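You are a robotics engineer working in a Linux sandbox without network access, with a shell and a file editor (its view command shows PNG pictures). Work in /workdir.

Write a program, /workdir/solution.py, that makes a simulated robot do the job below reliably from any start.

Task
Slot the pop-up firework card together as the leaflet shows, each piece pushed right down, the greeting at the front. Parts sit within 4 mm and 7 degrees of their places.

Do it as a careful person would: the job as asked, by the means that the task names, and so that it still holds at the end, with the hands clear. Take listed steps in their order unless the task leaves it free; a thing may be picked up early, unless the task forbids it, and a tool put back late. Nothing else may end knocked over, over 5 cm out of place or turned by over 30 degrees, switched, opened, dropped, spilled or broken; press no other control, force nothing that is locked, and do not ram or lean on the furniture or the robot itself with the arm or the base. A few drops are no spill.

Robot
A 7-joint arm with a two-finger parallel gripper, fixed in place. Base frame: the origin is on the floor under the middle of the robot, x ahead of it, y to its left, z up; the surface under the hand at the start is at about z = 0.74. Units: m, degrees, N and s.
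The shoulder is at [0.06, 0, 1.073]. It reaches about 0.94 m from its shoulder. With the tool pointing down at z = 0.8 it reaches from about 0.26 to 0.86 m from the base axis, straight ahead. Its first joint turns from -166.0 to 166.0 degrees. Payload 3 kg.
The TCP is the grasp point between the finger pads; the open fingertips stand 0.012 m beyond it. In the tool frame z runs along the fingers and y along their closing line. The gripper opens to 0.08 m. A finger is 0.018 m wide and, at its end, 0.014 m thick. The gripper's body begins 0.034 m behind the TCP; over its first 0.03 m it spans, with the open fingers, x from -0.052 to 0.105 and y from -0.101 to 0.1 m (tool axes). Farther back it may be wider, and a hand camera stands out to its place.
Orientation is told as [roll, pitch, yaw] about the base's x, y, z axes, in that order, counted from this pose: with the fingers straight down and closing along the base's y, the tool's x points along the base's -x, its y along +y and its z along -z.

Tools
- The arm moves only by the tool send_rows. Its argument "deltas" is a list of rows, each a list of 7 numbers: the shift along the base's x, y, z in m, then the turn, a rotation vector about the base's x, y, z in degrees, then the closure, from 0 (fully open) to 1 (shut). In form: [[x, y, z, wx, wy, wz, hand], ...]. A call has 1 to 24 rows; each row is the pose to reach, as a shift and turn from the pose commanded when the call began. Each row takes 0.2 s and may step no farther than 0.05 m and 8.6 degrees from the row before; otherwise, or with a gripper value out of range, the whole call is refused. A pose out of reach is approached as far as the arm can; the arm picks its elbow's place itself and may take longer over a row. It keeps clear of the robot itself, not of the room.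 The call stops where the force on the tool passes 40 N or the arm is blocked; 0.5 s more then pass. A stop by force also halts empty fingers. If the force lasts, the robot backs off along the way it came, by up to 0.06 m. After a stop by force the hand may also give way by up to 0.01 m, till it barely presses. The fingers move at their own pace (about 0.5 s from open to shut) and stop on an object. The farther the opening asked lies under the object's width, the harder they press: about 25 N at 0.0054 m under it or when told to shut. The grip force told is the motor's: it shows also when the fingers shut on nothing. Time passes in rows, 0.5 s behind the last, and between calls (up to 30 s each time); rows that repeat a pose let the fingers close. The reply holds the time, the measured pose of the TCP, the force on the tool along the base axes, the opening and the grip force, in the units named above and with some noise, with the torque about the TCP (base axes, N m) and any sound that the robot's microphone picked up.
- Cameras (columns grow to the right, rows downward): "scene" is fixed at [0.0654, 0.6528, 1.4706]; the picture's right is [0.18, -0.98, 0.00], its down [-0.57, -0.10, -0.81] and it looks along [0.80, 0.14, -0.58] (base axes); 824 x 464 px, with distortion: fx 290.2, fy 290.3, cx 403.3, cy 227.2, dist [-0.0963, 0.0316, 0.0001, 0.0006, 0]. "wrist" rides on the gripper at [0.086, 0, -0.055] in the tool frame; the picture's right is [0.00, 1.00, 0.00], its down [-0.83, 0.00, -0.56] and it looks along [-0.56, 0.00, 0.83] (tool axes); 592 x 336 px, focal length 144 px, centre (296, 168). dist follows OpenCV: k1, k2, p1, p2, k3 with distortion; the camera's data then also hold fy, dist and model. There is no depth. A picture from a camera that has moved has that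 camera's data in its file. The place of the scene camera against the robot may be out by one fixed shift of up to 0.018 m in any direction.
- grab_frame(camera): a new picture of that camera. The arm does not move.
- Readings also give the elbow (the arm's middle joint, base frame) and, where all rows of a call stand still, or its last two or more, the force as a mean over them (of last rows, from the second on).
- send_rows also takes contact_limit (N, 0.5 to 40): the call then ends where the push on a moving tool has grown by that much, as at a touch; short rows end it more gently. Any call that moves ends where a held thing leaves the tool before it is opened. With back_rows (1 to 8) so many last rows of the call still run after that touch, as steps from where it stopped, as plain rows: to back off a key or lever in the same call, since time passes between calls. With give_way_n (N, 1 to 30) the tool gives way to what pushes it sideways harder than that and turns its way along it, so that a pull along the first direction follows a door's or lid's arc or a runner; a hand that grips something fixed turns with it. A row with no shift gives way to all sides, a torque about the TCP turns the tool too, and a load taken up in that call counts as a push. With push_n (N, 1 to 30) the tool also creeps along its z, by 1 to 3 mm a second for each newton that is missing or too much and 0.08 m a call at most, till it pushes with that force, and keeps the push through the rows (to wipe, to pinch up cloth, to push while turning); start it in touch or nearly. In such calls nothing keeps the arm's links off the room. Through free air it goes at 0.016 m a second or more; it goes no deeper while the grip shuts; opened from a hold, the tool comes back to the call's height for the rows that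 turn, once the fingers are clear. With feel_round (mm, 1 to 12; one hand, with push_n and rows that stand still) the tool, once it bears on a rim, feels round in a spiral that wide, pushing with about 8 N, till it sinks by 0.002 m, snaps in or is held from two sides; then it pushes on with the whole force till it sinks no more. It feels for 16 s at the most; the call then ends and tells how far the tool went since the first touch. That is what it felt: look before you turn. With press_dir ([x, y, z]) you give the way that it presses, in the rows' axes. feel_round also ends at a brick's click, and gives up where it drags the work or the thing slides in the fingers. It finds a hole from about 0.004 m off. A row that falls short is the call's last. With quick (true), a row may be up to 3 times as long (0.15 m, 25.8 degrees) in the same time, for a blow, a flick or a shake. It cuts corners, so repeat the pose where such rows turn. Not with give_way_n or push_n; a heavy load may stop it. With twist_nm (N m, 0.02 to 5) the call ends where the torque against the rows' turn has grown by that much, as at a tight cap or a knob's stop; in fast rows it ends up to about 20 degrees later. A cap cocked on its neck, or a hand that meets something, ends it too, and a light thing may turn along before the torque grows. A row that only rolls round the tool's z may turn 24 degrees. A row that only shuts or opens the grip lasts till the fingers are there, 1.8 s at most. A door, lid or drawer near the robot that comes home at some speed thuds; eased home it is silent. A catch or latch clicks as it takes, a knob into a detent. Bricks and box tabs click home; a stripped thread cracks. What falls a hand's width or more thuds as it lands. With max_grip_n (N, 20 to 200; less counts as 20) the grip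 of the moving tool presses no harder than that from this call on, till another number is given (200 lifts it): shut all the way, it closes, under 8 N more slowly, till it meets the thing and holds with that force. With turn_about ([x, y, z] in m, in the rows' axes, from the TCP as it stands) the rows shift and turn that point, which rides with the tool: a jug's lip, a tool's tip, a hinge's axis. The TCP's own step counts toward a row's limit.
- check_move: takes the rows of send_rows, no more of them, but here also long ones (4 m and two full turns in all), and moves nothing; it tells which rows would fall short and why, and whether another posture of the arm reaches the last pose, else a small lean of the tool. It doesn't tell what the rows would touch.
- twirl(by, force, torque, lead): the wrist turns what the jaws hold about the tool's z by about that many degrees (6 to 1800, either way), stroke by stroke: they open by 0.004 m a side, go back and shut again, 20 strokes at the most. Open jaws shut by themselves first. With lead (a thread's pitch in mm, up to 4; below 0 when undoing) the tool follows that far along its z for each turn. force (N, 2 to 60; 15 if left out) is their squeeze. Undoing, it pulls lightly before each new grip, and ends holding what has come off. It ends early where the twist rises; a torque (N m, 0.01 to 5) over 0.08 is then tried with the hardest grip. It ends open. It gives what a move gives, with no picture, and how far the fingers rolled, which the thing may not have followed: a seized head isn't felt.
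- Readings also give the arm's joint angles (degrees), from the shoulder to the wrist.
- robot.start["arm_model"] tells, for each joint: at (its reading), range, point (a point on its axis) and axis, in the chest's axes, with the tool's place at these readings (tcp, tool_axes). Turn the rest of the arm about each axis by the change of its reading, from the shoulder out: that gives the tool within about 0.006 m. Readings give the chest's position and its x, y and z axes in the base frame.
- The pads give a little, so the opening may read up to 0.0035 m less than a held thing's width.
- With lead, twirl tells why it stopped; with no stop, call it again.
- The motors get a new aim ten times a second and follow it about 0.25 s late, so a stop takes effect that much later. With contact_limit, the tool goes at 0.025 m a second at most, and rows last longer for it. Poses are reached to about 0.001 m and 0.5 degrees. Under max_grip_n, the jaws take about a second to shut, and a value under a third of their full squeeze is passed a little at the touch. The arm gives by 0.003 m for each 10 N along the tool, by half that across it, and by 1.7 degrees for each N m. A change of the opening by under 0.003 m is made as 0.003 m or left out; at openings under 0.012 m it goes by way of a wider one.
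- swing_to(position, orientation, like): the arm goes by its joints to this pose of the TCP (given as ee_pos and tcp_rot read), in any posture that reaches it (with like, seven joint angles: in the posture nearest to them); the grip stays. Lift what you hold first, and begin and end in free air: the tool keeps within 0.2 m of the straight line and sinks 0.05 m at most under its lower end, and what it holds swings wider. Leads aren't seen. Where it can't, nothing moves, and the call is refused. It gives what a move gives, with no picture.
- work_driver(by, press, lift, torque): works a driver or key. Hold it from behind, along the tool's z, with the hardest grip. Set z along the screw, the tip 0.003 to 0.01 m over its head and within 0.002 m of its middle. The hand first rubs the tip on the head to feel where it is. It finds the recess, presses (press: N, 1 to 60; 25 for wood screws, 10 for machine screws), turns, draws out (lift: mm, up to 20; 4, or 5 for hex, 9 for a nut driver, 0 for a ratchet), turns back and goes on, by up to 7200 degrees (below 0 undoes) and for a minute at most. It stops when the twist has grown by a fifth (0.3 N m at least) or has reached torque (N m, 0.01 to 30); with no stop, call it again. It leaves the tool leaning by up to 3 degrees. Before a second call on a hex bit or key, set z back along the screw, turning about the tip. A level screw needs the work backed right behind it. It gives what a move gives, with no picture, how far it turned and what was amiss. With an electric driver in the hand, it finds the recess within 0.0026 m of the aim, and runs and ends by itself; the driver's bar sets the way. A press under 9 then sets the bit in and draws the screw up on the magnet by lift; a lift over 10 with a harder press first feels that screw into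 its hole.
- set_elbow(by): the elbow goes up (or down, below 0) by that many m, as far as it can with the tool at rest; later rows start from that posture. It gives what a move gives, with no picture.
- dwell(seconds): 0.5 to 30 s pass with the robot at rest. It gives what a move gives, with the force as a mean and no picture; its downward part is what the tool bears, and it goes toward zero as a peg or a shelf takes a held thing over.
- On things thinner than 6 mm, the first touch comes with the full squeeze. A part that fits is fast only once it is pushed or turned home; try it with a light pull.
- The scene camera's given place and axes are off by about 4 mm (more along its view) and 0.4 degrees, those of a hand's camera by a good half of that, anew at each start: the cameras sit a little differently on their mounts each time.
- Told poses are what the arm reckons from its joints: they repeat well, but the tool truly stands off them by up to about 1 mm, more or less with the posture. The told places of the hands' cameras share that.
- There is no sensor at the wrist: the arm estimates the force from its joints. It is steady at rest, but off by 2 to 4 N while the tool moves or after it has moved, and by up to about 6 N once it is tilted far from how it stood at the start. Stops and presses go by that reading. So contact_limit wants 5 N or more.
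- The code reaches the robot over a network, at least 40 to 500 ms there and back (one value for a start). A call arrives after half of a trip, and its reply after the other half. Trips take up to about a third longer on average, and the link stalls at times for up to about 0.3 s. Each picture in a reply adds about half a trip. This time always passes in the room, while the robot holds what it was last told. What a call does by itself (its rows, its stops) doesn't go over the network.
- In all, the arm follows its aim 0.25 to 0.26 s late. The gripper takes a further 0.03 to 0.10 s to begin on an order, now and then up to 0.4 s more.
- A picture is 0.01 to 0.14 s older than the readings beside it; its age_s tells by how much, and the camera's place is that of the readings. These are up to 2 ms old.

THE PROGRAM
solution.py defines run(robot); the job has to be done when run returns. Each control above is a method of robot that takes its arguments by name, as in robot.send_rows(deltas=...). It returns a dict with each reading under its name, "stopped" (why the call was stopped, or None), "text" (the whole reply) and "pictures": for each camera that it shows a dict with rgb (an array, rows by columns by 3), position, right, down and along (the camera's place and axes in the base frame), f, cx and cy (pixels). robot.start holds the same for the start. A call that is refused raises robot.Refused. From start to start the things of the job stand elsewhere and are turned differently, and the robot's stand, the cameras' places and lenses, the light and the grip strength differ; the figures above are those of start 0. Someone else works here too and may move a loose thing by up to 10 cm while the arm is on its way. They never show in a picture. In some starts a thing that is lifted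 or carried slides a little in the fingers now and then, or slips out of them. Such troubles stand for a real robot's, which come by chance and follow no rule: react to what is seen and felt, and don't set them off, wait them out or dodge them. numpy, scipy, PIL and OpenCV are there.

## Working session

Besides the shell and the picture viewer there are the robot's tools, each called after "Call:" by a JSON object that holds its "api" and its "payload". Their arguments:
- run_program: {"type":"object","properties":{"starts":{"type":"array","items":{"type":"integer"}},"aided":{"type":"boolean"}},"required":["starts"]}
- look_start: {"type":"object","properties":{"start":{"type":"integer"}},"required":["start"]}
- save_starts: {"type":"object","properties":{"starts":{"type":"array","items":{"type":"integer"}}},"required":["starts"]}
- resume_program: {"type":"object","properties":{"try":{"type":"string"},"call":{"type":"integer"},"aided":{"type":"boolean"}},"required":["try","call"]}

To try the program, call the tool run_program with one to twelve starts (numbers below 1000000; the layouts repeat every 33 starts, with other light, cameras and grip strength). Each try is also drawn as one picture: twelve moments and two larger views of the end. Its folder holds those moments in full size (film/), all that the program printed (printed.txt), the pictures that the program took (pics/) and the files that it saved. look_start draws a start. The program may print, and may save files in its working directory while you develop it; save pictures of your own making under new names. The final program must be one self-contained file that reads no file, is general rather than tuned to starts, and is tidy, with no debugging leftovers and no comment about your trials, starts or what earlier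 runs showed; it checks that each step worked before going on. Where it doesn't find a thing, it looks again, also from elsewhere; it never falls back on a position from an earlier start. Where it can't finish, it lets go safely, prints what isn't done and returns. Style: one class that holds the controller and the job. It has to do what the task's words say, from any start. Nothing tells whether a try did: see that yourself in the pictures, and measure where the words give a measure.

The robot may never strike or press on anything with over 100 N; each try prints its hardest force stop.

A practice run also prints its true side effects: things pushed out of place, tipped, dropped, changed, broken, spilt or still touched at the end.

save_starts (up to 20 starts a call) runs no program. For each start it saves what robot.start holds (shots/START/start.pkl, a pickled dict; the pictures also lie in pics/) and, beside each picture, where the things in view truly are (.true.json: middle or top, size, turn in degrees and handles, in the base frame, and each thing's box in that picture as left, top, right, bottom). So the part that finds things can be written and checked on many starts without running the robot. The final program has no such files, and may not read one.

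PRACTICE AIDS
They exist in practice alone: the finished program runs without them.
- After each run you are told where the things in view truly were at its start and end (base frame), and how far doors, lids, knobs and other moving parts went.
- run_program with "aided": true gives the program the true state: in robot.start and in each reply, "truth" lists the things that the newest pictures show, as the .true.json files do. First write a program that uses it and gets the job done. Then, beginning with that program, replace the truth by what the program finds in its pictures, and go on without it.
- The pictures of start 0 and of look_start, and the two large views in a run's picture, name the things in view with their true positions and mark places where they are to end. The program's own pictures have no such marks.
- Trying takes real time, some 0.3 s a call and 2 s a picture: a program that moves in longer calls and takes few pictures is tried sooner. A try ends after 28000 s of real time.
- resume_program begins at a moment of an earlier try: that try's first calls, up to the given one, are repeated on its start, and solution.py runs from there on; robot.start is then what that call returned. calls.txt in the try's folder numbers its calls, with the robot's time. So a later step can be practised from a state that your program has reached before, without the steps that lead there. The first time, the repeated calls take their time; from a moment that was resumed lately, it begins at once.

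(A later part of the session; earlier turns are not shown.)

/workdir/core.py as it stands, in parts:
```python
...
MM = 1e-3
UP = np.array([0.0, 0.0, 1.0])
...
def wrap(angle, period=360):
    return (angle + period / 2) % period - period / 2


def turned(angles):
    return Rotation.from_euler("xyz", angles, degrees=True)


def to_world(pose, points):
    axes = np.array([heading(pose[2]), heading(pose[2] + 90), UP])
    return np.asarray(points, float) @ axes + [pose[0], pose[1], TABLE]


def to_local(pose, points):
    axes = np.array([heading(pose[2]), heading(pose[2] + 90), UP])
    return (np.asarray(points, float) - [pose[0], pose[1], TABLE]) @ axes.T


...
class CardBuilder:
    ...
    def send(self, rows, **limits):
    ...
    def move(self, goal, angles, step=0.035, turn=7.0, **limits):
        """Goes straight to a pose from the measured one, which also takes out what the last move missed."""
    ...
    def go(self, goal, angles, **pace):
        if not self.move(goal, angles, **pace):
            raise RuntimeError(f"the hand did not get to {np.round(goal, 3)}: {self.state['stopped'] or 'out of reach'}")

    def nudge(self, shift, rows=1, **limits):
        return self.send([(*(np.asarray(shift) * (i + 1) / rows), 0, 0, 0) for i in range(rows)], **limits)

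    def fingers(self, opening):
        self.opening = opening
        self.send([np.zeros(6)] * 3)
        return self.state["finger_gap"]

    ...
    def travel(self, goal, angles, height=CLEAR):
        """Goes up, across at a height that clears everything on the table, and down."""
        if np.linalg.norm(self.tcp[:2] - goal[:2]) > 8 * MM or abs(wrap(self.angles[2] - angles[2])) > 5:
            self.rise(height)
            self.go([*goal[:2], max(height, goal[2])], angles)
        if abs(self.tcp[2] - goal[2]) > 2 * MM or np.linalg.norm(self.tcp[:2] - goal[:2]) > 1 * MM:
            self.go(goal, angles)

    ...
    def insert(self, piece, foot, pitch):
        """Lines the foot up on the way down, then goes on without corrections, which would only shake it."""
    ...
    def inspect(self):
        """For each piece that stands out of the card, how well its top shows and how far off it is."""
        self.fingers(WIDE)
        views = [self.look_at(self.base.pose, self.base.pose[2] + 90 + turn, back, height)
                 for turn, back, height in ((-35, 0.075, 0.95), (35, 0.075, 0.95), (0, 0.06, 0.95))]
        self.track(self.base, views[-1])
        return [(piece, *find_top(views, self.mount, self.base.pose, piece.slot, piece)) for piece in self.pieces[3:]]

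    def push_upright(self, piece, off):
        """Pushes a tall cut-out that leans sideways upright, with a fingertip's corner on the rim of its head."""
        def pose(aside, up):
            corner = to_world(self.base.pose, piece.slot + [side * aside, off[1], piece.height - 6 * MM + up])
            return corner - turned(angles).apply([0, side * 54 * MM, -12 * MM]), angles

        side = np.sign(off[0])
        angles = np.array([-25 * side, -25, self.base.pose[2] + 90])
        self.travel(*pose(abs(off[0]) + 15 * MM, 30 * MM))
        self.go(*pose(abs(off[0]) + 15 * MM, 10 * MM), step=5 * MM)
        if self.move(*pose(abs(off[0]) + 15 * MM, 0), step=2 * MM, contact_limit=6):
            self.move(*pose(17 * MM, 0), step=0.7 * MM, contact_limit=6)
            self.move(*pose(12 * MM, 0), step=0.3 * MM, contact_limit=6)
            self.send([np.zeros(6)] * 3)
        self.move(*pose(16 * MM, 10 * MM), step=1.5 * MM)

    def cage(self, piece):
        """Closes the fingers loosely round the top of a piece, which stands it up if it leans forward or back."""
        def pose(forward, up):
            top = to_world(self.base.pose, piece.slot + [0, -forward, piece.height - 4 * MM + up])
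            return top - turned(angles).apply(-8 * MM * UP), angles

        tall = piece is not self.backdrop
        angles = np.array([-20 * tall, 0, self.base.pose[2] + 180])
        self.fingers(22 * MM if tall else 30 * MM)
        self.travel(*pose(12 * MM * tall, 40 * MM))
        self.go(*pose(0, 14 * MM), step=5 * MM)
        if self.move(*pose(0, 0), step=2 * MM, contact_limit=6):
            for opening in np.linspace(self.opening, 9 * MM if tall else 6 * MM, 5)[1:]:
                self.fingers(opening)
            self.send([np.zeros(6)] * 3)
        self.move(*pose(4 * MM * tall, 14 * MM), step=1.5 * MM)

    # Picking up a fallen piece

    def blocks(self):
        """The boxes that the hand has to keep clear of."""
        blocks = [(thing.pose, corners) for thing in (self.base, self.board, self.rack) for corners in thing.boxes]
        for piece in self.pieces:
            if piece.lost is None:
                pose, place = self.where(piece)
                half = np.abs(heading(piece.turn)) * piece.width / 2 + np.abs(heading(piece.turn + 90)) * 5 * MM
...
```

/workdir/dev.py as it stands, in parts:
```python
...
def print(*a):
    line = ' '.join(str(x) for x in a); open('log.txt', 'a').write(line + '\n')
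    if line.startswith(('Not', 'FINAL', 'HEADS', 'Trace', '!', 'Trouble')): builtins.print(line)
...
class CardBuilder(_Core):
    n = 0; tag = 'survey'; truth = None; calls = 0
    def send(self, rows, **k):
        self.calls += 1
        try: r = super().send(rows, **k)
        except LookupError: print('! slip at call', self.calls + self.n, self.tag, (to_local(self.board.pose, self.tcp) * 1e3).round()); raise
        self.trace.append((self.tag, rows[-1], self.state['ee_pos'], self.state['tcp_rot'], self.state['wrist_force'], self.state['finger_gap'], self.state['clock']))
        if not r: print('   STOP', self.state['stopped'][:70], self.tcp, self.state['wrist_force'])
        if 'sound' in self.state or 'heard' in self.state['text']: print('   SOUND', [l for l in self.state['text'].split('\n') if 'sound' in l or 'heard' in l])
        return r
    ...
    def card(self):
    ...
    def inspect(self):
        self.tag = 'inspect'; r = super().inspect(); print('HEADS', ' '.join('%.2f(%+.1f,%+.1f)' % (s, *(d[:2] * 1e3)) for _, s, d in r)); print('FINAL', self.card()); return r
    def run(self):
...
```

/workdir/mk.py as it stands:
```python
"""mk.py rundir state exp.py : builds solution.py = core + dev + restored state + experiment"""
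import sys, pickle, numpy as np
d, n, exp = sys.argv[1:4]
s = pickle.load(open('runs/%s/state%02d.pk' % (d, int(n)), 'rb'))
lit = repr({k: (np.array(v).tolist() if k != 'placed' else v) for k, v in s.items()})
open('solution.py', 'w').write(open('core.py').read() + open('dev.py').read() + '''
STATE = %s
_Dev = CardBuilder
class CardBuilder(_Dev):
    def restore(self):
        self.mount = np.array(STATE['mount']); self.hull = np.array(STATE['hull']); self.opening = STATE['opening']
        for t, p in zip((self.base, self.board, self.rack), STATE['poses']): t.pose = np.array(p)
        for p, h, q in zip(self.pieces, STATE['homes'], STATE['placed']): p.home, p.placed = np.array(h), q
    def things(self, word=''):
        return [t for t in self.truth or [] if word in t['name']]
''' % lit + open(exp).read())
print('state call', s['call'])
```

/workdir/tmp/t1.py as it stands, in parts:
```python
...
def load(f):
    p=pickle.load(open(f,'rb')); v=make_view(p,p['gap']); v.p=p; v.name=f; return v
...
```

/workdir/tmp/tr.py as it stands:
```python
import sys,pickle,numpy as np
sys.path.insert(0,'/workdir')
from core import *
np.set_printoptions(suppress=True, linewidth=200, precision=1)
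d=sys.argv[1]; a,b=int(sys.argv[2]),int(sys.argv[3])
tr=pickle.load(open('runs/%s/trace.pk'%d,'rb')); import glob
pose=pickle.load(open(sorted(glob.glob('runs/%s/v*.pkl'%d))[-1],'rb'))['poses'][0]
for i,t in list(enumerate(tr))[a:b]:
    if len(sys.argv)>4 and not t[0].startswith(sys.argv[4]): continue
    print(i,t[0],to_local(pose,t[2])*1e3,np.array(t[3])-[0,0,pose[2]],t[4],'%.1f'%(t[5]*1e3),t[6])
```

View /workdir/runs/029_start17/film.png

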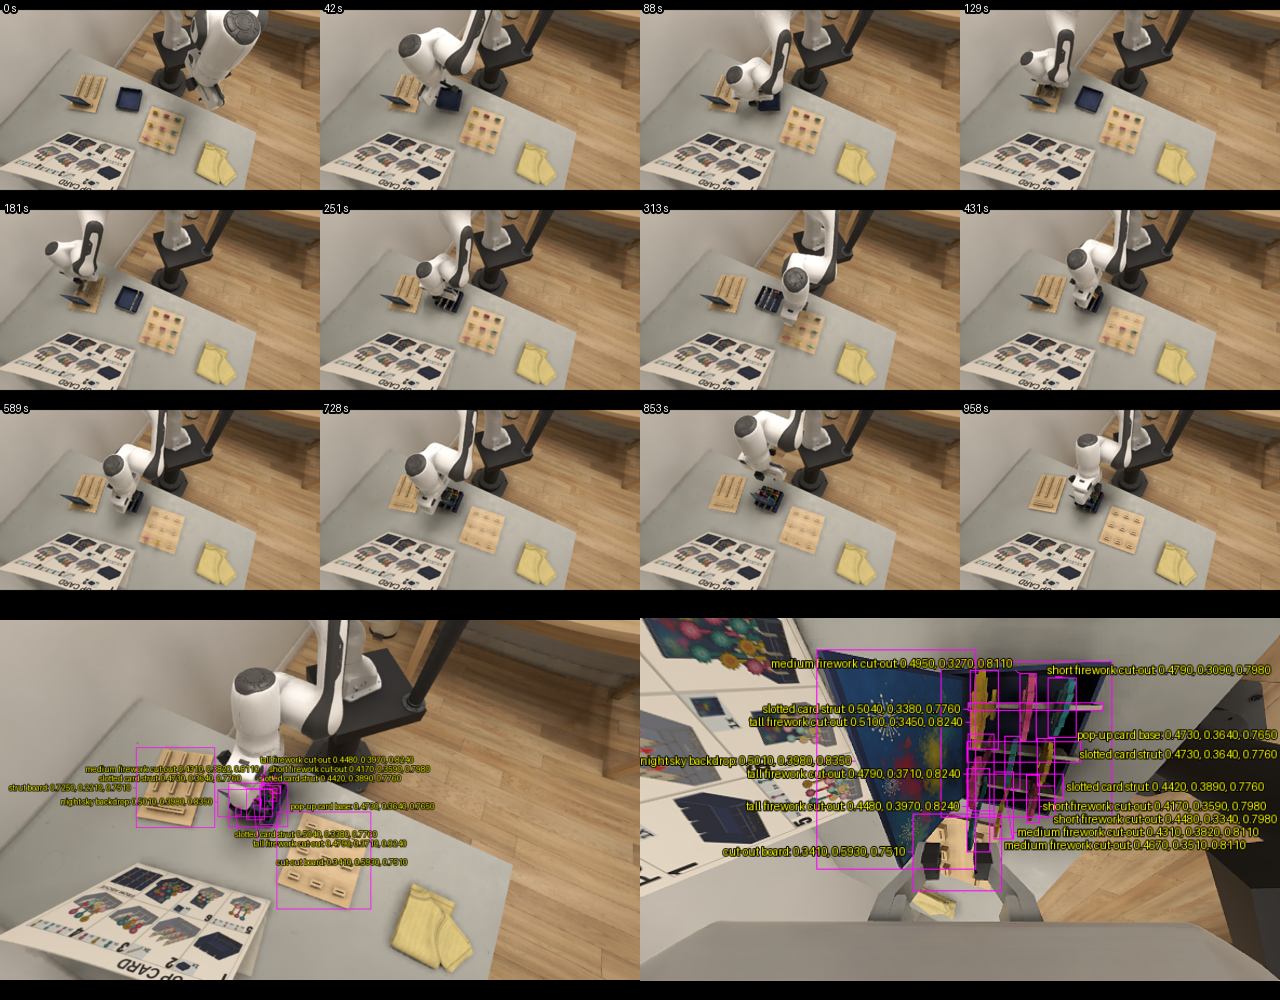

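```bash
cd /workdir && python3 - <<'E'
s=open('core.py').read()
a=s.index('    def push_upright('); b=s.index('    def cage(')
new='''    def push_upright(self, piece, off, end=11.5 * MM):
        """Pushes a tall cut-out that leans sideways upright, with a fingertip's corner on the rim of its head.

        The corner rises as it goes, as the head does, or it would wedge the piece down.
        """
        def pose(aside, up=0.0):
            depth = 5 * MM + 0.27 * (aside - 11.5 * MM) - up
            corner = to_world(self.base.pose, piece.slot + [side * aside, off[1], piece.height - depth])
            return corner - turned(angles).apply([0, side * 54 * MM, -12 * MM]), angles

        side, start = np.sign(off[0]), abs(off[0]) + 15 * MM
        angles = np.array([-25 * side, -20, self.base.pose[2] + 90])
        self.travel(*pose(start, 30 * MM))
        self.go(*pose(start, 10 * MM), step=5 * MM)
        if self.move(*pose(start), step=2 * MM, contact_limit=6):
            self.move(*pose(end), step=0.5 * MM, contact_limit=6)
            self.send([np.zeros(6)] * 3)
        self.move(*pose(16 * MM, 10 * MM), step=1.5 * MM)

'''
s=s[:a]+new+s[b:]
open('core.py','w').write(s)
s=open('dev.py').read()
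s=s.replace("r = super().inspect(); print('HEADS',","r = super().inspect(); print(self.quiet + 'HEADS',").replace("print('FINAL', self.card()); return r","print(self.quiet + 'FINAL', self.card()); return r").replace("n = 0; tag","quiet = ''; n = 0; tag")
open('dev.py','w').write(s)
E
cat > tmp/e8.py <<'E'
    quiet = ' '
    def show(self, what):
        r = self.inspect(); d = np.array([x[2][:2] for x in r]) * 1e3
        ch = '' if self.old is None else ' '.join('%d:%+.0f,%+.0f' % (i, *d[i]) for i in (0, 1, 2, 3, 4, 5, 9) if np.abs(d[i] - self.old[i]).max() > 2.5)
        print('!', what, ' '.join('%+.0f,%+.0f' % tuple(x) for x in d[6:9]), '|', ch); self.old = d
        return r[6:]
    old = None
    def build(self):
        self.restore(); rng = np.random.default_rng(1)
        for p in self.pieces: p.placed = True
        r = self.show('start')
        for k in range(22):
            xs = [(np.sign(d[0]) * p.slot[0], i) for i, (p, s, d) in enumerate(r[:3]) if abs(d[0]) > 3.5 * MM]
            self.tag = 'push'
            if xs:
                i = min(xs)[1]; p, s, d = r[i]; self.push_upright(p, d); r = self.show('push %d' % i)
            else:
                i = rng.integers(3); p, s, d = r[i]; self.push_upright(p, np.array([rng.choice([-1e-4, 1e-4]), d[1]]), 4 * MM); r = self.show('  tip %d' % i)
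E
python3 mk.py 028_start17 12 tmp/e8.py
```

```text
state call 485
```

Call:
{"api": "resume_program", "payload": {"try": "028_start17", "call": 531, "aided": true}}

```text
start 17: the program ran to its end; ended at 1411 s after 355 calls; force stops 0; side effects: none; picture: runs/030_start17/film.png
truly, at the start (base frame, m): pop-up card base middle [0.473, 0.362, 0.765], turned 152.0 degrees; slotted card strut middle [0.655, 0.213, 0.763], turned 63.0 degrees; slotted card strut middle [0.708, 0.185, 0.763], turned 63.0 degrees; slotted card strut middle [0.761, 0.157, 0.763], turned 63.0 degrees; short firework cut-out middle [0.295, 0.535, 0.781], turned -38.0 degrees; short firework cut-out middle [0.347, 0.494, 0.781], turned -38.0 degrees; short firework cut-out middle [0.244, 0.576, 0.781], turned -38.0 degrees; medium firework cut-out middle [0.394, 0.553, 0.794], turned -38.0 degrees; medium firework cut-out middle [0.29, 0.635, 0.794], turned -38.0 degrees; medium firework cut-out middle [0.342, 0.594, 0.794], turned -38.0 degrees; tall firework cut-out middle [0.337, 0.695, 0.807], turned -38.0 degrees; tall firework cut-out middle [0.441, 0.614, 0.807], turned -38.0 degrees; tall firework cut-out middle [0.389, 0.654, 0.807], turned -38.0 degrees; night sky backdrop middle [0.764, 0.294, 0.818], turned -27.0 degrees; cut-out board middle [0.342, 0.594, 0.751], turned -38.0 degrees
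truly, at the end (base frame, m): pop-up card base middle [0.473, 0.363, 0.765], turned -39.0 degrees; slotted card strut middle [0.442, 0.388, 0.776], turned 51.0 degrees; slotted card strut middle [0.473, 0.363, 0.776], turned 51.0 degrees; slotted card strut middle [0.504, 0.338, 0.776], turned 51.0 degrees; short firework cut-out middle [0.419, 0.356, 0.798], turned -39.0 degrees; short firework cut-out middle [0.449, 0.332, 0.798], turned -39.0 degrees; short firework cut-out middle [0.478, 0.309, 0.798], turned -39.0 degrees; medium firework cut-out middle [0.433, 0.378, 0.811], turned -39.0 degrees; medium firework cut-out middle [0.465, 0.352, 0.811], turned -39.0 degrees; medium firework cut-out middle [0.496, 0.327, 0.811], turned -39.0 degrees; tall firework cut-out middle [0.452, 0.401, 0.824], turned -39.0 degrees; tall firework cut-out middle [0.477, 0.372, 0.824], turned -39.0 degrees; tall firework cut-out middle [0.515, 0.351, 0.824], turned -39.0 degrees; night sky backdrop middle [0.497, 0.393, 0.835], turned -39.0 degrees; cut-out board middle [0.341, 0.593, 0.751], turned -38.0 degrees; strut board middle [0.725, 0.221, 0.751], turned -28.0 degrees
! start -8,+1 -9,+1 +0,+9 | 
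! push 1 -8,+1 +0,-7 +0,+8 | 1:+2,+2
! push 0 -6,+1 +0,-7 +0,+8 | 3:-5,-0
! push 0 +0,+2 +0,-7 +0,+8 | 
!   tip 1 +0,+1 -6,-7 +0,+8 | 1:-3,+2 4:+1,+1
! push 1 +0,+2 +1,-7 +0,+9 | 
!   tip 2 +0,+2 +1,-7 -5,+9 | 
! push 2 +0,+2 +1,-7 +1,+9 | 
!   tip 0 +8,+1 +1,-7 +1,+9 | 
! push 0 +8,+2 +0,-8 +1,+9 | 1:+2,+2 4:+6,+1
! push 0 -1,+9 +8,-8 +1,+8 | 0:+3,+2
! push 1 -1,+9 -2,-7 +1,+9 | 
!   tip 2 -1,+9 -2,-7 -6,+9 | 
! push 2 -1,+9 -2,-7 +2,+9 | 2:-2,+2
!   tip 0 +6,+9 -1,-7 +2,+8 | 0:-1,+2
! push 0 -3,+9 -1,-7 +2,+9 | 
!   tip 2 -3,+10 -1,-7 +6,+8 | 
! push 2 -2,+9 -1,-8 -0,+9 | 
!   tip 0 -8,+9 -1,-7 -0,+9 | 
! push 0 +1,+10 -1,-7 +0,+9 | 
!   tip 0 +6,+9 -1,-7 -0,+9 | 0:+3,+2
! push 0 -2,+9 -1,-7 +0,+9 | 3:-0,+1
!   tip 1 -2,+9 -5,-7 +0,+9 | 4:+0,+1
```

```bash
cd /workdir && python3 tmp/tr.py 030_start17 0 160 push | awk '{k++; m=k%7; if (m==4||m==5||m==6) print}' | cut -c1-110 | head -40
```

```text
7 push [-67.9   2.  165.2] [  24.8  -19.9 -269.3] [-1.0, -1.1, 0.5] 79.9 767.2
8 push [-57.8   2.6 167.5] [  24.8  -19.9 -269.8] [-2.8, -1.5, -1.8] 79.9 772.5
9 push [-55.5   2.2 168.1] [  25.2  -19.8 -270. ] [-2.6, -0.7, -1.5] 79.9 774.1
20 push [-106.7    2.3  175.1] [  24.7  -19.9 -269.9] [-1.3, -0.6, -1.1] 79.9 796.6
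21 push [-106.8    2.6  165.6] [  25.2  -20.2 -270. ] [-1.9, -0.7, 1.7] 79.7 798.5
22 push [-96.7   2.1 167.4] [  24.9  -19.8 -269.9] [-2.2, -1.1, -1.9] 79.9 803.8
32 push [-105.     2.8  195.1] [  25.1  -20.  -269.6] [-0.9, -0.6, -1.7] 79.9 824.5
33 push [-105.3    2.   176.1] [  25.1  -20.  -270.1] [-0.7, -1.8, -1.4] 79.9 826.2
34 push [-105.8    2.9  166.4] [  25.  -20. -270.] [-1.8, -0.7, 0.1] 79.7 828.2
44 push [ 59.7  -5.6 197.8] [ -24.9  -20.  -270. ] [-0.9, 2.0, 0.9] 79.9 853.2
45 push [ 58.6  -5.  176.6] [ -24.9  -20.  -270. ] [-0.4, 0.8, 1.6] 79.9 855.1
46 push [ 58.1  -5.1 167.4] [ -24.9  -20.  -270. ] [0.1, 1.9, 0.2] 79.9 856.9
57 push [-64.7  -6.1 195.3] [  25.2  -20.1 -270.1] [-0.1, -1.5, -1.1] 79.9 883.5
58 push [-64.2  -5.9 175.2] [  25.   -19.6 -270. ] [-1.3, -2.2, -1.1] 79.9 885.1
59 push [-64.5  -5.4 166. ] [  25.1  -20.1 -270. ] [-0.8, -3.4, -1.8] 79.9 887.0
69 push [ 99.1  10.9 197.7] [ -25.1  -19.9 -269.9] [0.0, -0.1, 0.7] 79.9 911.3
70 push [ 99.2   9.5 177.2] [ -24.9  -20.3 -269.9] [-2.2, 1.5, -0.6] 79.9 913.2
71 push [ 98.4  10.3 166.8] [ -24.7  -19.9 -270. ] [0.7, 0.7, 0.3] 79.9 915.3
81 push [-24.2  10.1 203.9] [  25.1  -20.3 -269.9] [0.1, -0.7, -2.0] 79.9 940.9
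82 push [-23.1  10.5 196.6] [  24.9  -19.9 -269.9] [-1.2, -1.3, -0.6] 79.9 941.9
83 push [-23.8   9.9 176.1] [  24.9  -19.8 -269.9] [-0.6, -0.5, 0.1] 79.9 943.8
93 push [-99.4   3.5 204.6] [  25.1  -20.2 -269.9] [-1.3, -3.1, -3.4] 79.9 969.1
94 push [-98.7   3.  197.4] [  25.1  -20.1 -269.9] [-1.1, -3.3, -3.6] 79.9 970.1
95 push [-98.2   2.9 177.4] [  24.9  -19.7 -269.9] [-0.4, -0.2, -1.4] 79.9 972.0
100 push [-100.     3.2  176.6] [  25.   -19.8 -270.1] [0.3, -1.5, -2.0] 79.9 984.9
106 push [ 26.3   2.7 204.8] [ -25.3  -20.1 -269.8] [-1.4, 2.1, -0.7] 79.9 999.7
107 push [ 26.4   2.4 195.4] [ -25.2  -20.1 -269.8] [0.4, 1.3, 1.1] 79.9 1000.8
117 push [ 26.5   3.8 194.5] [ -25.2  -19.6 -270.1] [-0.3, 1.4, 0.8] 79.9 1022.8
118 push [ 26.8   5.  176.1] [ -24.9  -20.1 -269.8] [-0.1, 0.2, 1.4] 79.9 1024.4
119 push [ 26.8   4.  165.7] [ -24.7  -20.2 -269.9] [0.9, 0.5, 3.3] 79.7 1026.4
130 push [ 66.6  -6.7 204.9] [ -24.5  -19.8 -269.6] [-1.0, -0.9, -0.9] 79.9 1052.7
131 push [ 66.3  -5.6 195.6] [ -25.3  -20.2 -269.7] [-0.3, 1.4, 1.1] 79.9 1053.8
132 push [ 65.9  -6.6 174.6] [ -24.7  -20.  -269.9] [0.3, 1.4, 1.5] 79.9 1055.7
137 push [ 59.6  -5.1 177.1] [ -24.8  -20.2 -269.9] [-1.1, 2.2, -2.3] 79.9 1067.6
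143 push [ 98.   10.2 203.9] [ -25.1  -19.8 -269.8] [-0.2, -0.8, 0.1] 79.9 1082.8
144 push [ 99.1  11.1 197.5] [ -25.   -20.1 -269.8] [-0.4, -0.5, -1.1] 79.9 1083.9
149 push [ 87.   10.4 169.6] [ -25.1  -19.9 -270.2] [1.1, -1.0, -1.9] 79.9 1095.3
150 push [ 99.8  10.3 176.8] [ -25.1  -19.9 -269.6] [-1.6, 1.4, -2.1] 79.9 1098.3
156 push [-26.1  11.1 205.6] [  25.1  -20.2 -269.9] [-2.8, -1.8, -2.8] 79.9 1113.1
```

```bash
cd /workdir && cp core.py tmp/core_v19.py && python3 - <<'E'
s=open('core.py').read()
a=s.index('    def push_upright('); b=s.index('    # Picking up a fallen piece')
new='''    def guide(self, piece, start, goal, sideways=False):
        """Sets the fingers loosely round the top of a leaning piece, and leads it from one offset to another.

        The hand leans forward, to keep off the rows behind. Sideways it takes a head that stands proud of its row.
        """
        def pose(offset, forward=0.0, up=0.0):
            point = to_world(self.base.pose, piece.slot + [offset[0], offset[1] - forward, piece.height + up])
            return point - turned(angles).apply(touch * MM), angles

        if sideways:
            angles, width, touch = (0, -10, self.base.pose[2] + 90), 35 * MM, np.array([8, 0, 6])
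        else:
            lean = np.interp(piece.height, [0.09, 0.116, 0.138], [22, 15, 0])
            angles, width, touch = (-lean, 0, self.base.pose[2] + 180), (3 + 0.115 * lean) * MM, np.array([0, -0.05 * lean, -6])
        self.fingers(width + 6 * MM)
        self.travel(*pose(start, 10 * MM, 45 * MM))
        self.go(*pose(start, 0, touch[2] * MM + 16 * MM), step=5 * MM)
        if self.move(*pose(start), step=2 * MM, contact_limit=6) and self.move(*pose(goal), step=0.6 * MM, contact_limit=6):
            if sideways or not goal[1]:
                self.fingers(width + 2 * MM)
            self.send([np.zeros(6)] * 3)
        self.nudge(touch[2] * MM * UP + 16 * MM * UP, 10)
        self.go(*pose(goal, 10 * MM, 45 * MM), step=0.01)

    def stand_up(self, piece, off):
        """Stands a leaning piece upright; off is how far its top is out."""
        if abs(off[0]) > 2.5 * MM and piece is not self.backdrop:
            proud = -0.085 * (piece.height - 12 * MM)
            if off[1] > 0.6 * proud:
                self.guide(piece, off, (off[0], proud + MM))
            self.guide(piece, (off[0], -5 * MM), (0, -5 * MM), sideways=True)
            off = (0, proud)
        self.guide(piece, off, (0, 0))

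'''
s=s[:a]+new+s[b:]
open('core.py','w').write(s)
E
cat > tmp/e8.py <<'E'
    quiet = ' '
    def show(self, what):
        r = self.inspect(); d = np.array([x[2][:2] for x in r]) * 1e3
        ch = '' if self.old is None else ' '.join('%d:%+.0f,%+.0f' % (i, *d[i]) for i in (0, 1, 2, 3, 4, 5, 9) if np.abs(d[i] - self.old[i]).max() > 2.5)
        print('!', what, ' '.join('%+.0f,%+.0f' % tuple(x) for x in d[6:9]), '|', ch); self.old = d
        return r
    old = None
    def guide(self, piece, start, goal, sideways=False):
        self.tag = 'guide'; super().guide(piece, start, goal, sideways)
        self.show('%d %s %+.0f,%+.0f>%+.0f,%+.0f' % (self.pieces.index(piece) - 3, 'x' if sideways else 'y', *np.array(start[:2]) * 1e3, *np.array(goal) * 1e3))
    def build(self):
        self.restore(); rng = np.random.default_rng(1)
        for p in self.pieces: p.placed = True
        self.show('start')
        for k in range(8):
            d = self.old
            bad = [i for i in (9, 6, 7, 8, 3, 4, 5) if np.hypot(*d[i]) > 5.5]
            if not bad: break
            i = min(bad, key=lambda i: (i != 9, d[i][1] > -4))
            self.stand_up(self.pieces[3 + i], np.clip((d[i] - [0, 0.7]) * MM * [1, 1.1], -0.0105, 0.0105 if i == 9 else [0.01, 0.0075]))
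        self.quiet = ''; self.inspect()
E
python3 mk.py 028_start17 12 tmp/e8.py
```

```text
state call 485
```

Call:
{"api": "resume_program", "payload": {"try": "028_start17", "call": 531, "aided": true}}

```text
start 17: the program ran to its end; ended at 1323 s after 291 calls; force stops 0; side effects: none; picture: runs/031_start17/film.png
truly, at the start (base frame, m): pop-up card base middle [0.473, 0.362, 0.765], turned 152.0 degrees; slotted card strut middle [0.655, 0.213, 0.763], turned 63.0 degrees; slotted card strut middle [0.708, 0.185, 0.763], turned 63.0 degrees; slotted card strut middle [0.761, 0.157, 0.763], turned 63.0 degrees; short firework cut-out middle [0.295, 0.535, 0.781], turned -38.0 degrees; short firework cut-out middle [0.347, 0.494, 0.781], turned -38.0 degrees; short firework cut-out middle [0.244, 0.576, 0.781], turned -38.0 degrees; medium firework cut-out middle [0.394, 0.553, 0.794], turned -38.0 degrees; medium firework cut-out middle [0.29, 0.635, 0.794], turned -38.0 degrees; medium firework cut-out middle [0.342, 0.594, 0.794], turned -38.0 degrees; tall firework cut-out middle [0.337, 0.695, 0.807], turned -38.0 degrees; tall firework cut-out middle [0.441, 0.614, 0.807], turned -38.0 degrees; tall firework cut-out middle [0.389, 0.654, 0.807], turned -38.0 degrees; night sky backdrop middle [0.764, 0.294, 0.818], turned -27.0 degrees; cut-out board middle [0.342, 0.594, 0.751], turned -38.0 degrees
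truly, at the end (base frame, m): pop-up card base middle [0.473, 0.363, 0.765], turned -39.0 degrees; slotted card strut middle [0.442, 0.388, 0.776], turned 52.0 degrees; slotted card strut middle [0.473, 0.363, 0.776], turned 52.0 degrees; slotted card strut middle [0.504, 0.338, 0.776], turned 51.0 degrees; short firework cut-out middle [0.418, 0.357, 0.798], turned -38.0 degrees; short firework cut-out middle [0.448, 0.332, 0.798], turned -38.0 degrees; short firework cut-out middle [0.479, 0.308, 0.798], turned -39.0 degrees; medium firework cut-out middle [0.433, 0.377, 0.811], turned -38.0 degrees; medium firework cut-out middle [0.467, 0.35, 0.811], turned -38.0 degrees; medium firework cut-out middle [0.496, 0.327, 0.811], turned -38.0 degrees; tall firework cut-out middle [0.448, 0.395, 0.824], turned -38.0 degrees; tall firework cut-out middle [0.48, 0.379, 0.824], turned -38.0 degrees; tall firework cut-out middle [0.515, 0.351, 0.824], turned -39.0 degrees; night sky backdrop middle [0.497, 0.393, 0.835], turned -39.0 degrees; cut-out board middle [0.341, 0.593, 0.751], turned -38.0 degrees; strut board middle [0.725, 0.221, 0.751], turned -28.0 degrees
! start -8,+1 -9,+1 +0,+9 | 
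! 6 y -8,-0>-8,-8 -8,-3 -9,+0 -0,+8 | 
! 6 x -8,-5>+0,-5 -1,-6 -8,+2 +0,+9 | 
! 6 y +0,-9>+0,+0 -1,+4 -8,+4 -0,+9 | 
! 7 y -8,+4>-8,-8 -0,-6 -8,-4 -0,+9 | 
! 7 x -8,-5>+0,-5 -1,-6 -8,-3 +0,+8 | 
! 7 y +0,-9>+0,+0 -0,-6 -8,+1 +0,+8 | 
! 6 y -0,-7>+0,+0 -1,+2 -8,+4 +0,+9 | 
! 7 y -8,+3>-8,-8 -0,-7 -8,-4 +0,+9 | 
! 7 x -8,-5>+0,-5 -0,-7 -8,-4 +0,+9 | 
! 7 y +0,-9>+0,+0 +0,-7 -8,+0 +0,+8 | 
! 6 y +0,-8>+0,+0 +6,+1 -7,+7 -0,+9 | 1:+1,+2
! 6 y +6,+1>+6,-8 +6,-2 -7,+7 +0,+9 | 
! 6 x +6,-5>+0,-5 +0,-5 -7,+6 +0,+9 | 
! 6 y +0,-9>+0,+0 -0,+6 -8,+6 +0,+8 | 
! 6 y -0,+6>+0,+0 +1,-7 -8,+8 +0,+8 | 9:-0,+10
! 9 y -0,+10>+0,+0 +1,-6 -7,+6 +0,+9 | 9:-0,-0
HEADS 0.53(-0.5,+2.2) 0.51(+0.7,+1.6) 0.48(+0.4,+1.1) 0.73(-0.1,+0.5) 0.61(+5.5,+1.1) 0.63(+0.5,+0.7) 0.70(+0.4,-6.7) 0.58(-7.7,+6.0) 0.79(-0.1,+8.6) 0.85(-0.3,-0.3)
FINAL -41,0/0 -1,0/0 39,0/0 | +0,+0/0 -1,-1/0 -2,+0/0 -1,-1/0 +3,-1/5 -0,-0/0 -0,-4/5 -6,+4/7 -1,+4/5 bd -1,-0/0
```

```bash
cd /workdir && python3 tmp/tr.py 031_start17 0 400 guide | cut -c1-110 | sed -n '1,32p;100,140p'
```

```text
4 guide [ -0.3 -60.8 209.9] [  -0.1   -0.1 -270.2] [1.4, -0.6, -0.3] 10.8 762.1
5 guide [-47.6   1.3 205. ] [ -14.8   -0.1 -180.1] [-0.3, -0.4, -1.3] 10.8 766.2
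6 guide [-47.1   0.7 193. ] [ -15.5    0.2 -180.3] [0.0, -0.9, 0.3] 10.8 767.2
7 guide [-48.2  10.8 156.5] [ -15.2   -0.3 -180.3] [0.2, -0.9, -0.4] 10.8 769.7
8 guide [-47.9  10.6 146.6] [ -14.9    0.4 -180.3] [-1.2, -0.7, 0.5] 10.8 771.5
9 guide [-47.3   2.8 147.3] [ -15.3   -0.3 -179.8] [0.3, 1.2, -0.7] 10.8 774.9
10 guide [-47.3   2.8 147.2] [ -15.3   -0.3 -179.8] [0.3, 1.1, -0.8] 10.8 776.3
11 guide [-47.1   2.8 157.6] [ -15.3   -0.3 -179.8] [-1.3, -1.0, -2.0] 10.8 779.1
12 guide [-47.8  -7.3 191.5] [ -14.9   -0.1 -180.2] [0.5, 0.7, -3.0] 10.8 780.8
18 guide [ -0.3 -59.4 210. ] [  -0.5    0.  -270.3] [-0.3, -0.6, -1.8] 41.0 797.4
19 guide [-47.8  -9.1 205.1] [   0.2   -9.8 -269.9] [-1.2, -0.1, -0.9] 41.0 798.7
20 guide [-47.5  -8.3 178.9] [  -0.2  -10.1 -269.8] [0.1, -0.9, -1.0] 41.0 799.7
21 guide [-47.5  -0.1 156.7] [  -0.2  -10.  -270.4] [0.4, -0.9, 0.5] 41.0 801.5
22 guide [-47.6   1.1 133.9] [   0.3   -9.9 -269.9] [0.1, -1.4, 0.5] 41.0 804.7
23 guide [-39.9   1.4 134. ] [  -0.2  -10.  -270.4] [0.0, 0.6, -1.8] 41.0 808.1
24 guide [-40.    1.5 133.9] [  -0.2  -10.  -270.4] [-0.1, 0.6, -1.7] 37.1 809.5
25 guide [-40.    1.5 134. ] [  -0.2  -10.  -270.4] [0.1, 0.5, -1.7] 37.1 811.0
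26 guide [-39.9   1.4 155.8] [  -0.2  -10.  -270.4] [1.3, -1.2, -2.2] 37.1 813.8
27 guide [-39.5  -9.3 178.8] [   0.3  -10.  -270. ] [1.2, 1.0, -1.1] 37.1 815.3
33 guide [  0.3 -60.2 210.3] [  -0.4    0.2 -270.3] [1.3, -1.1, -0.2] 10.3 828.9
34 guide [-39.8  -8.4 204.9] [ -15.1   -0.1 -180.2] [0.2, -1.7, -1.2] 10.3 832.9
35 guide [-40.3  -8.3 192. ] [ -15.1   -0.1 -179.8] [-1.5, 1.5, 0.4] 10.3 834.0
36 guide [-39.5   1.3 157.3] [ -15.    -0.1 -180.3] [0.3, -0.5, -2.3] 10.3 836.5
37 guide [-40.2   2.  146.8] [ -15.2    0.3 -179.8] [0.1, 1.7, -0.6] 10.3 838.5
38 guide [-40.3  10.2 146.9] [ -15.    -0.1 -179.8] [-2.0, -0.6, 0.6] 10.3 842.3
39 guide [-39.7  10.4 147.2] [ -15.    -0.1 -180.2] [-0.9, -0.8, 0.1] 6.7 844.2
40 guide [-39.7  10.4 147.1] [ -15.    -0.1 -180.2] [-0.9, -0.7, 0.2] 6.7 845.6
41 guide [-40.3  10.2 157.3] [ -15.    -0.1 -180.2] [-0.3, 0.0, -3.8] 6.7 848.5
42 guide [-40.    0.3 192.4] [ -15.    -0.1 -180.2] [-0.1, -0.2, -1.7] 6.7 850.1
48 guide [  0.2 -59.5 210.2] [  -0.4    0.  -270.1] [1.0, -2.3, -0.2] 10.6 867.0
49 guide [ -7.9   3.7 204.5] [ -15.1   -0.2 -180.1] [-0.4, -0.9, -1.3] 10.6 870.8
50 guide [ -7.2   4.5 192.2] [ -15.2    0.1 -180.3] [-0.5, -0.8, -0.7] 10.6 871.8
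154 guide [-39.8  10.6 156.6] [ -15.2   -0.2 -180.5] [0.6, -2.0, -2.8] 6.1 1120.0
155 guide [-40.5   1.1 191.8] [ -14.8    0.  -180. ] [0.2, -1.1, -1.5] 6.1 1121.8
161 guide [ -0.6 -60.5 210. ] [  -0.4   -0.1 -270.2] [0.2, -2.1, -0.4] 11.2 1138.6
162 guide [-34.2   1.5 205.1] [ -15.     0.5 -180.5] [0.9, -1.0, -1.4] 11.2 1142.4
163 guide [-34.7   1.4 191.9] [ -15.3   -0.2 -180.1] [0.0, -0.2, -1.0] 11.2 1143.4
164 guide [-34.2  11.4 157.4] [ -15.2   -0.2 -180.1] [-0.1, 0.1, -0.2] 11.2 1145.8
165 guide [-33.6  11.6 147.3] [ -14.8    0.  -180.2] [0.1, 0.8, -0.8] 11.2 1147.8
166 guide [-34.5   2.7 146.7] [ -15.3   -0.2 -180.2] [-0.7, 0.8, -0.3] 11.2 1151.7
167 guide [-34.5   2.7 146.6] [ -15.3   -0.2 -180.2] [-0.7, 0.8, -0.3] 11.2 1153.2
168 guide [-34.9   2.3 156.8] [ -15.3   -0.2 -180.2] [0.9, 0.0, -3.6] 11.2 1156.0
169 guide [-34.3  -6.9 192.2] [ -15.1    0.2 -180.2] [-0.8, -0.5, -2.8] 11.2 1157.6
175 guide [ -0.2 -60.1 210. ] [  -0.3   -0.1 -270.1] [1.7, -2.2, -0.8] 41.0 1174.1
176 guide [-34.3  -9.2 205.4] [  -0.1   -9.5 -270.3] [0.6, -1.4, -1.9] 41.0 1175.4
177 guide [-34.4  -7.9 179.9] [   0.1  -10.2 -270.3] [-0.6, 1.2, 0.0] 41.0 1176.4
178 guide [-34.    0.5 155.8] [   0.1  -10.1 -269.7] [-0.7, -1.1, -1.0] 41.0 1178.4
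179 guide [-34.3   0.7 133.9] [   0.1  -10.1 -270.3] [0.7, -1.2, 0.4] 41.0 1181.5
180 guide [-39.3   1.2 133.8] [   0.1  -10.1 -270.2] [1.5, -1.1, -2.5] 41.0 1184.3
181 guide [-39.4   1.3 133.9] [   0.    -9.7 -270.2] [1.3, -0.6, -1.8] 37.1 1185.7
182 guide [-39.4   1.3 133.9] [   0.    -9.7 -270.2] [1.3, -0.6, -1.8] 37.1 1187.2
183 guide [-39.6   0.9 156.1] [   0.    -9.7 -270.2] [0.0, -0.5, -3.6] 37.1 1190.1
184 guide [-40.1  -9.3 179.4] [  -0.3  -10.3 -270.2] [1.2, -0.2, -2.3] 37.1 1191.5
190 guide [  0.6 -60.  210. ] [   0.     0.  -270.3] [1.5, 0.3, -0.9] 10.6 1205.4
191 guide [-40.7  -8.6 205.4] [ -14.9    0.1 -180.2] [0.7, -0.7, -1.0] 10.6 1209.4
192 guide [-39.8  -6.9 192.4] [ -15.3   -0.6 -180.3] [-0.6, -0.3, -2.1] 10.6 1210.4
193 guide [-40.2   1.4 156.6] [ -14.9    0.1 -180.3] [0.2, -1.6, -0.5] 10.6 1212.8
194 guide [-40.2   2.2 147.6] [ -15.     0.  -179.8] [0.3, -1.4, 0.7] 10.6 1214.7
195 guide [-40.1  11.  146.8] [ -15.4   -0.1 -180.3] [-1.4, -0.1, -2.2] 10.6 1218.6
196 guide [-40.1  11.  146.9] [ -15.5   -0.1 -180.3] [-1.4, -0.2, -2.0] 7.6 1220.2
197 guide [-40.1  11.  146.9] [ -15.5   -0.1 -180.3] [-1.3, -0.3, -2.3] 7.6 1221.6
198 guide [-40.   11.1 156.4] [ -15.4   -0.1 -180.3] [-0.7, 0.6, -2.9] 7.6 1224.4
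199 guide [-40.5   0.5 192.8] [ -15.1    0.1 -180.3] [0.7, -0.8, -2.0] 7.6 1226.2
205 guide [ -0.1 -59.8 209.8] [   0.    -0.3 -270.1] [2.0, -2.5, 0.5] 11.2 1242.7
206 guide [-40.3   7.1 206. ] [ -15.1    0.1 -180.3] [-0.6, -1.1, -2.6] 11.2 1246.8
207 guide [-40.2   6.6 191. ] [ -15.1    0.1 -179.8] [1.1, 0.5, -0.7] 11.2 1247.9
208 guide [-41.   16.6 157.6] [ -15.     0.1 -180.3] [0.2, -2.1, -0.3] 11.2 1250.3
209 guide [-39.6  16.1 147. ] [ -15.3   -0.3 -180. ] [-1.6, 0.1, -1.4] 11.2 1252.3
210 guide [-40.   11.2 146.5] [ -15.3   -0.3 -179.9] [0.5, 0.0, -1.0] 11.2 1254.9
211 guide [-39.9  11.2 146.4] [ -15.1    0.1 -180. ] [0.2, 0.4, -0.9] 6.1 1256.6
212 guide [-39.9  11.2 146.4] [ -15.1    0.1 -180. ] [0.4, 0.5, -1.0] 6.1 1258.1
213 guide [-39.7  11.1 156.7] [ -15.1    0.1 -180. ] [-0.3, -0.1, -3.5] 6.1 1260.9
214 guide [-41.1   0.2 192.1] [ -15.1    0.1 -180. ] [0.0, 1.1, -2.2] 6.1 1262.6
```

```bash
cd /workdir && python3 - <<'E'
s=open('tmp/e8.py').read()
s=s[:s.index('    def build')]+'''    def build(self):
        self.restore(); rng = np.random.default_rng(1)
        for p in self.pieces: p.placed = True
        self.show('start')
        for k in range(20):
            d = self.old[8] - [0, 0.7]; p = self.pieces[11]
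            off = np.clip(d * MM * [1, 1.1], -0.0105, [0.01, 0.0075])
            if abs(d[1]) > 3: self.guide(p, off, (off[0], 0))
            else: self.guide(p, off, (off[0], -10 * MM))
'''
open('tmp/e9.py','w').write(s)
E
python3 mk.py 028_start17 12 tmp/e9.py
```

```text
state call 485
```

Call:
{"api": "resume_program", "payload": {"try": "028_start17", "call": 531, "aided": true}}

```text
start 17: the program ran to its end; ended at 1502 s after 362 calls; force stops 0; side effects: none; picture: runs/032_start17/film.png
truly, at the start (base frame, m): pop-up card base middle [0.473, 0.362, 0.765], turned 152.0 degrees; slotted card strut middle [0.655, 0.213, 0.763], turned 63.0 degrees; slotted card strut middle [0.708, 0.185, 0.763], turned 63.0 degrees; slotted card strut middle [0.761, 0.157, 0.763], turned 63.0 degrees; short firework cut-out middle [0.295, 0.535, 0.781], turned -38.0 degrees; short firework cut-out middle [0.347, 0.494, 0.781], turned -38.0 degrees; short firework cut-out middle [0.244, 0.576, 0.781], turned -38.0 degrees; medium firework cut-out middle [0.394, 0.553, 0.794], turned -38.0 degrees; medium firework cut-out middle [0.29, 0.635, 0.794], turned -38.0 degrees; medium firework cut-out middle [0.342, 0.594, 0.794], turned -38.0 degrees; tall firework cut-out middle [0.337, 0.695, 0.807], turned -38.0 degrees; tall firework cut-out middle [0.441, 0.614, 0.807], turned -38.0 degrees; tall firework cut-out middle [0.389, 0.654, 0.807], turned -38.0 degrees; night sky backdrop middle [0.764, 0.294, 0.818], turned -27.0 degrees; cut-out board middle [0.342, 0.594, 0.751], turned -38.0 degrees
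truly, at the end (base frame, m): pop-up card base middle [0.473, 0.363, 0.765], turned -39.0 degrees; slotted card strut middle [0.442, 0.388, 0.776], turned 52.0 degrees; slotted card strut middle [0.473, 0.363, 0.776], turned 52.0 degrees; slotted card strut middle [0.504, 0.338, 0.776], turned 51.0 degrees; short firework cut-out middle [0.418, 0.357, 0.798], turned -38.0 degrees; short firework cut-out middle [0.447, 0.333, 0.798], turned -38.0 degrees; short firework cut-out middle [0.48, 0.308, 0.798], turned -39.0 degrees; medium firework cut-out middle [0.433, 0.377, 0.811], turned -38.0 degrees; medium firework cut-out middle [0.467, 0.35, 0.811], turned -38.0 degrees; medium firework cut-out middle [0.496, 0.327, 0.811], turned -38.0 degrees; tall firework cut-out middle [0.446, 0.4, 0.824], turned -38.0 degrees; tall firework cut-out middle [0.477, 0.376, 0.824], turned -38.0 degrees; tall firework cut-out middle [0.514, 0.343, 0.824], turned -39.0 degrees; night sky backdrop middle [0.5, 0.397, 0.835], turned -39.0 degrees; cut-out board middle [0.341, 0.593, 0.751], turned -38.0 degrees; strut board middle [0.725, 0.221, 0.751], turned -28.0 degrees
! start -8,+1 -9,+1 +0,+9 | 
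! 8 y +0,+8>+0,+0 -8,+1 -9,+0 +0,-0 | 9:-1,+8
! 8 y +0,-1>+0,-10 -8,+0 -9,+0 +0,-8 | 
! 8 y +0,-9>+0,+0 -8,+1 -9,+0 +9,+1 | 
! 8 y +9,-0>+9,-10 -8,+1 -9,+0 +8,-6 | 
! 8 y +8,-7>+8,+0 -8,+1 -9,+1 +9,+1 | 
! 8 y +9,+0>+9,-10 -8,+1 -9,+0 +8,-8 | 
! 8 y +8,-9>+8,+0 -8,+1 -9,+0 +8,+1 | 
! 8 y +8,+0>+8,-10 -8,+1 -9,+0 +8,-6 | 
! 8 y +8,-8>+8,+0 -8,+1 -9,+1 +8,+1 | 
! 8 y +8,-0>+8,-10 -8,+0 -9,+0 +8,-6 | 
! 8 y +8,-7>+8,+0 -8,+0 -9,-0 +8,+1 | 
! 8 y +8,-0>+8,-10 -8,+1 -9,+0 +9,-6 | 
! 8 y +9,-7>+9,+0 -8,+0 -9,+0 +8,+1 | 
! 8 y +8,-0>+8,-10 -8,+0 -9,+0 +8,-6 | 
! 8 y +8,-7>+8,+0 -8,+1 -9,+0 +8,+0 | 
! 8 y +8,-0>+8,-10 -8,+1 -9,-0 +8,-7 | 
! 8 y +8,-8>+8,+0 -8,+0 -9,+0 +8,-0 | 
! 8 y +8,-1>+8,-10 -8,+1 -9,+0 +9,-7 | 
! 8 y +9,-8>+9,+0 -8,+1 -9,+0 +9,+0 | 
! 8 y +9,-0>+9,-10 -8,+1 -9,+0 +8,-6 |
```

```bash
cd /workdir && diff <(sed -n '/def hand_pose/,/def inspect/p' tmp/core_v16.py) <(sed -n '/def hand_pose/,/def inspect/p' core.py); grep -n "lean" tmp/core_v16.py | head -20
cat > tmp/st.py <<'E'
import sys,pickle,glob,numpy as np,collections
sys.path.insert(0,'/workdir')
from core import *
acc=collections.defaultdict(list); sy=[]
for d in sorted(glob.glob('runs/01[67]_*')+glob.glob('runs/028_*')+glob.glob('runs/03[012]_*')):
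    seen=set()
    for f in sorted(glob.glob(d+'/v*.pkl')):
        p=pickle.load(open(f,'rb')); T=p.get('truth')
        if not T or p['tag'] not in('after','inspect'): continue
        b=[t for t in T if 'base' in t['name']]
        if not b: continue
        pose=np.r_[b[0]['centre'][:2],p['poses'][0][2]]
        L=[(t,to_local(pose,t['centre'])*1e3) for t in T]; L=[(t,c) for t,c in L if abs(c[0])<70 and abs(c[1])<70]
        st={round(c[0]/40):c for t,c in L if 'strut' in t['name']}
        if len(L)==14 and p['tag']=='after': sy+= [c[1] for c in st.values()]
        for t,c in L:
            if 'firew' in t['name'] and round(c[0]/40) in st:
                r=['short','medium','tall'].index(t['name'].split()[0]); s=st[round(c[0]/40)]
                dx,dy=c[0]-s[0],c[1]+39-26*r-s[1]
                key=(t['name'],tuple(t['centre']))
                if key in seen: continue
                seen.add(key)
                if t['tilt']>=4:
                    k='x' if abs(dy)<1.3 else 'y' if abs(dx)<1.3 else 'xy'
                    acc[r,k].append((abs(dx),abs(dy),t['tilt'],abs(wrap(t['yaw']-pose[2],180))))
for k in sorted(acc): a=np.array(acc[k]); print(k,len(a),a.mean(0).round(2),a.std(0).round(2),a.max(0).round(1))
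print(np.mean(sy),np.std(sy),len(sy),np.abs(sy).max())
E
python3 tmp/st.py
```

```text
1,7c1,4
<     def hand_pose(self, piece, foot, pitch, above, lean=0.0):
<         """The hand's pose that holds a piece this far above its seat, leaning forward about the middle of its joint."""
<         yaw = self.base.pose[2] + piece.turn
<         upright = turned((-lean, 0, yaw))
<         hand = upright * turned((0, -pitch, 0))
<         joint = to_world(self.base.pose, piece.slot + JOINT + above * UP)
<         return joint - upright.apply(JOINT) - hand.apply(foot), hand.as_euler("xyz", degrees=True)
---
>     def hand_pose(self, piece, foot, pitch, above):
>         """The hand's pose that holds a piece upright, this far above its seat."""
>         angles = np.array([0, -pitch, self.base.pose[2] + piece.turn])
>         return to_world(self.base.pose, piece.slot + above * UP) - turned(angles).apply(foot), angles
11c8
<         height = max(self.tops([p for p in self.pieces if p is not piece])[:, 2].max() + 0.025 - first_foot[2], CLEAR)
---
>         height = max(self.tops(self.cutouts)[:, 2].max() + 0.02 - first_foot[2], CLEAR)
16d12
<             self.holding()
21d16
<             self.holding()
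27a23
>                 self.held, piece.placed, piece.lost = None, True, None
29d24
<                 self.held, piece.placed = None, True
41c36
<         self.go(*self.hand_pose(piece, foot, pitch, 40 * MM, piece.lean))
---
>         self.go(*self.hand_pose(piece, foot, pitch, 40 * MM))
46a42,48
>         pressed = self.touch()
>         seated = pressed > 0 and abs(miss()[2]) < 4 * MM
>         self.nudge((pressed + 0.6 * MM) * UP, 2)
>         return seated
> 
>     def touch(self):
>         """Feels its way down until the hand lags behind its aim, and gives that lag, or 0 where nothing is met."""
48c50
<         for i in range(1, 12):
---
>         for i in range(1, 14):
51,55c53,57
<             if pressed > 1.1 * MM:
<                 seated = abs(miss()[2]) < 4 * MM
<                 self.nudge((pressed + 0.6 * MM) * UP, 2)
<                 return seated
<         return False
---
>             if pressed > 1.6 * MM:
>                 return pressed
>         return 0.0
> 
>     # Standing leaning pieces up
319:def make_piece(name, holder, home, slot, turn, width, height, seat, depth, ends, colour=None, lean=0, shade=1):
324:                  colour=colour, lean=lean, shade=shade, placed=False)
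688:    def hand_pose(self, piece, foot, pitch, above, lean=0.0):
689:        """The hand's pose that holds a piece this far above its seat, leaning forward about the middle of its joint."""
691:        upright = turned((-lean, 0, yaw))
728:        self.go(*self.hand_pose(piece, foot, pitch, 40 * MM, piece.lean))
(0, 'x') 19 [2.28 0.21 5.53 0.33] [0.6  0.21 1.53 0.39] [3.9 0.8 9.  1. ]
(1, 'x') 27 [3.67 0.45 5.44 0.28] [0.79 0.33 1.17 0.32] [6.2 1.1 9.  1. ]
(1, 'xy') 4 [3.93 2.77 8.   0.26] [2.27 0.3  2.55 0.15] [ 6.2  3.1 11.   0.5]
(1, 'y') 45 [0.45 2.42 4.96 0.25] [0.26 0.43 0.21 0.15] [1.1 3.3 5.  0.7]
(2, 'x') 32 [4.96 0.52 5.5  0.58] [1.25 0.36 1.46 0.73] [8.2 1.3 9.  3. ]
(2, 'xy') 21 [3.94 3.14 6.33 0.48] [0.93 0.84 0.64 0.52] [5.3 4.3 7.  2. ]
(2, 'y') 51 [0.47 3.65 5.   0.25] [0.32 0.39 0.   0.32] [1.1 4.4 5.  2. ]
0.24377910144714324 0.39758235964530303 42 0.9999426244896908
```

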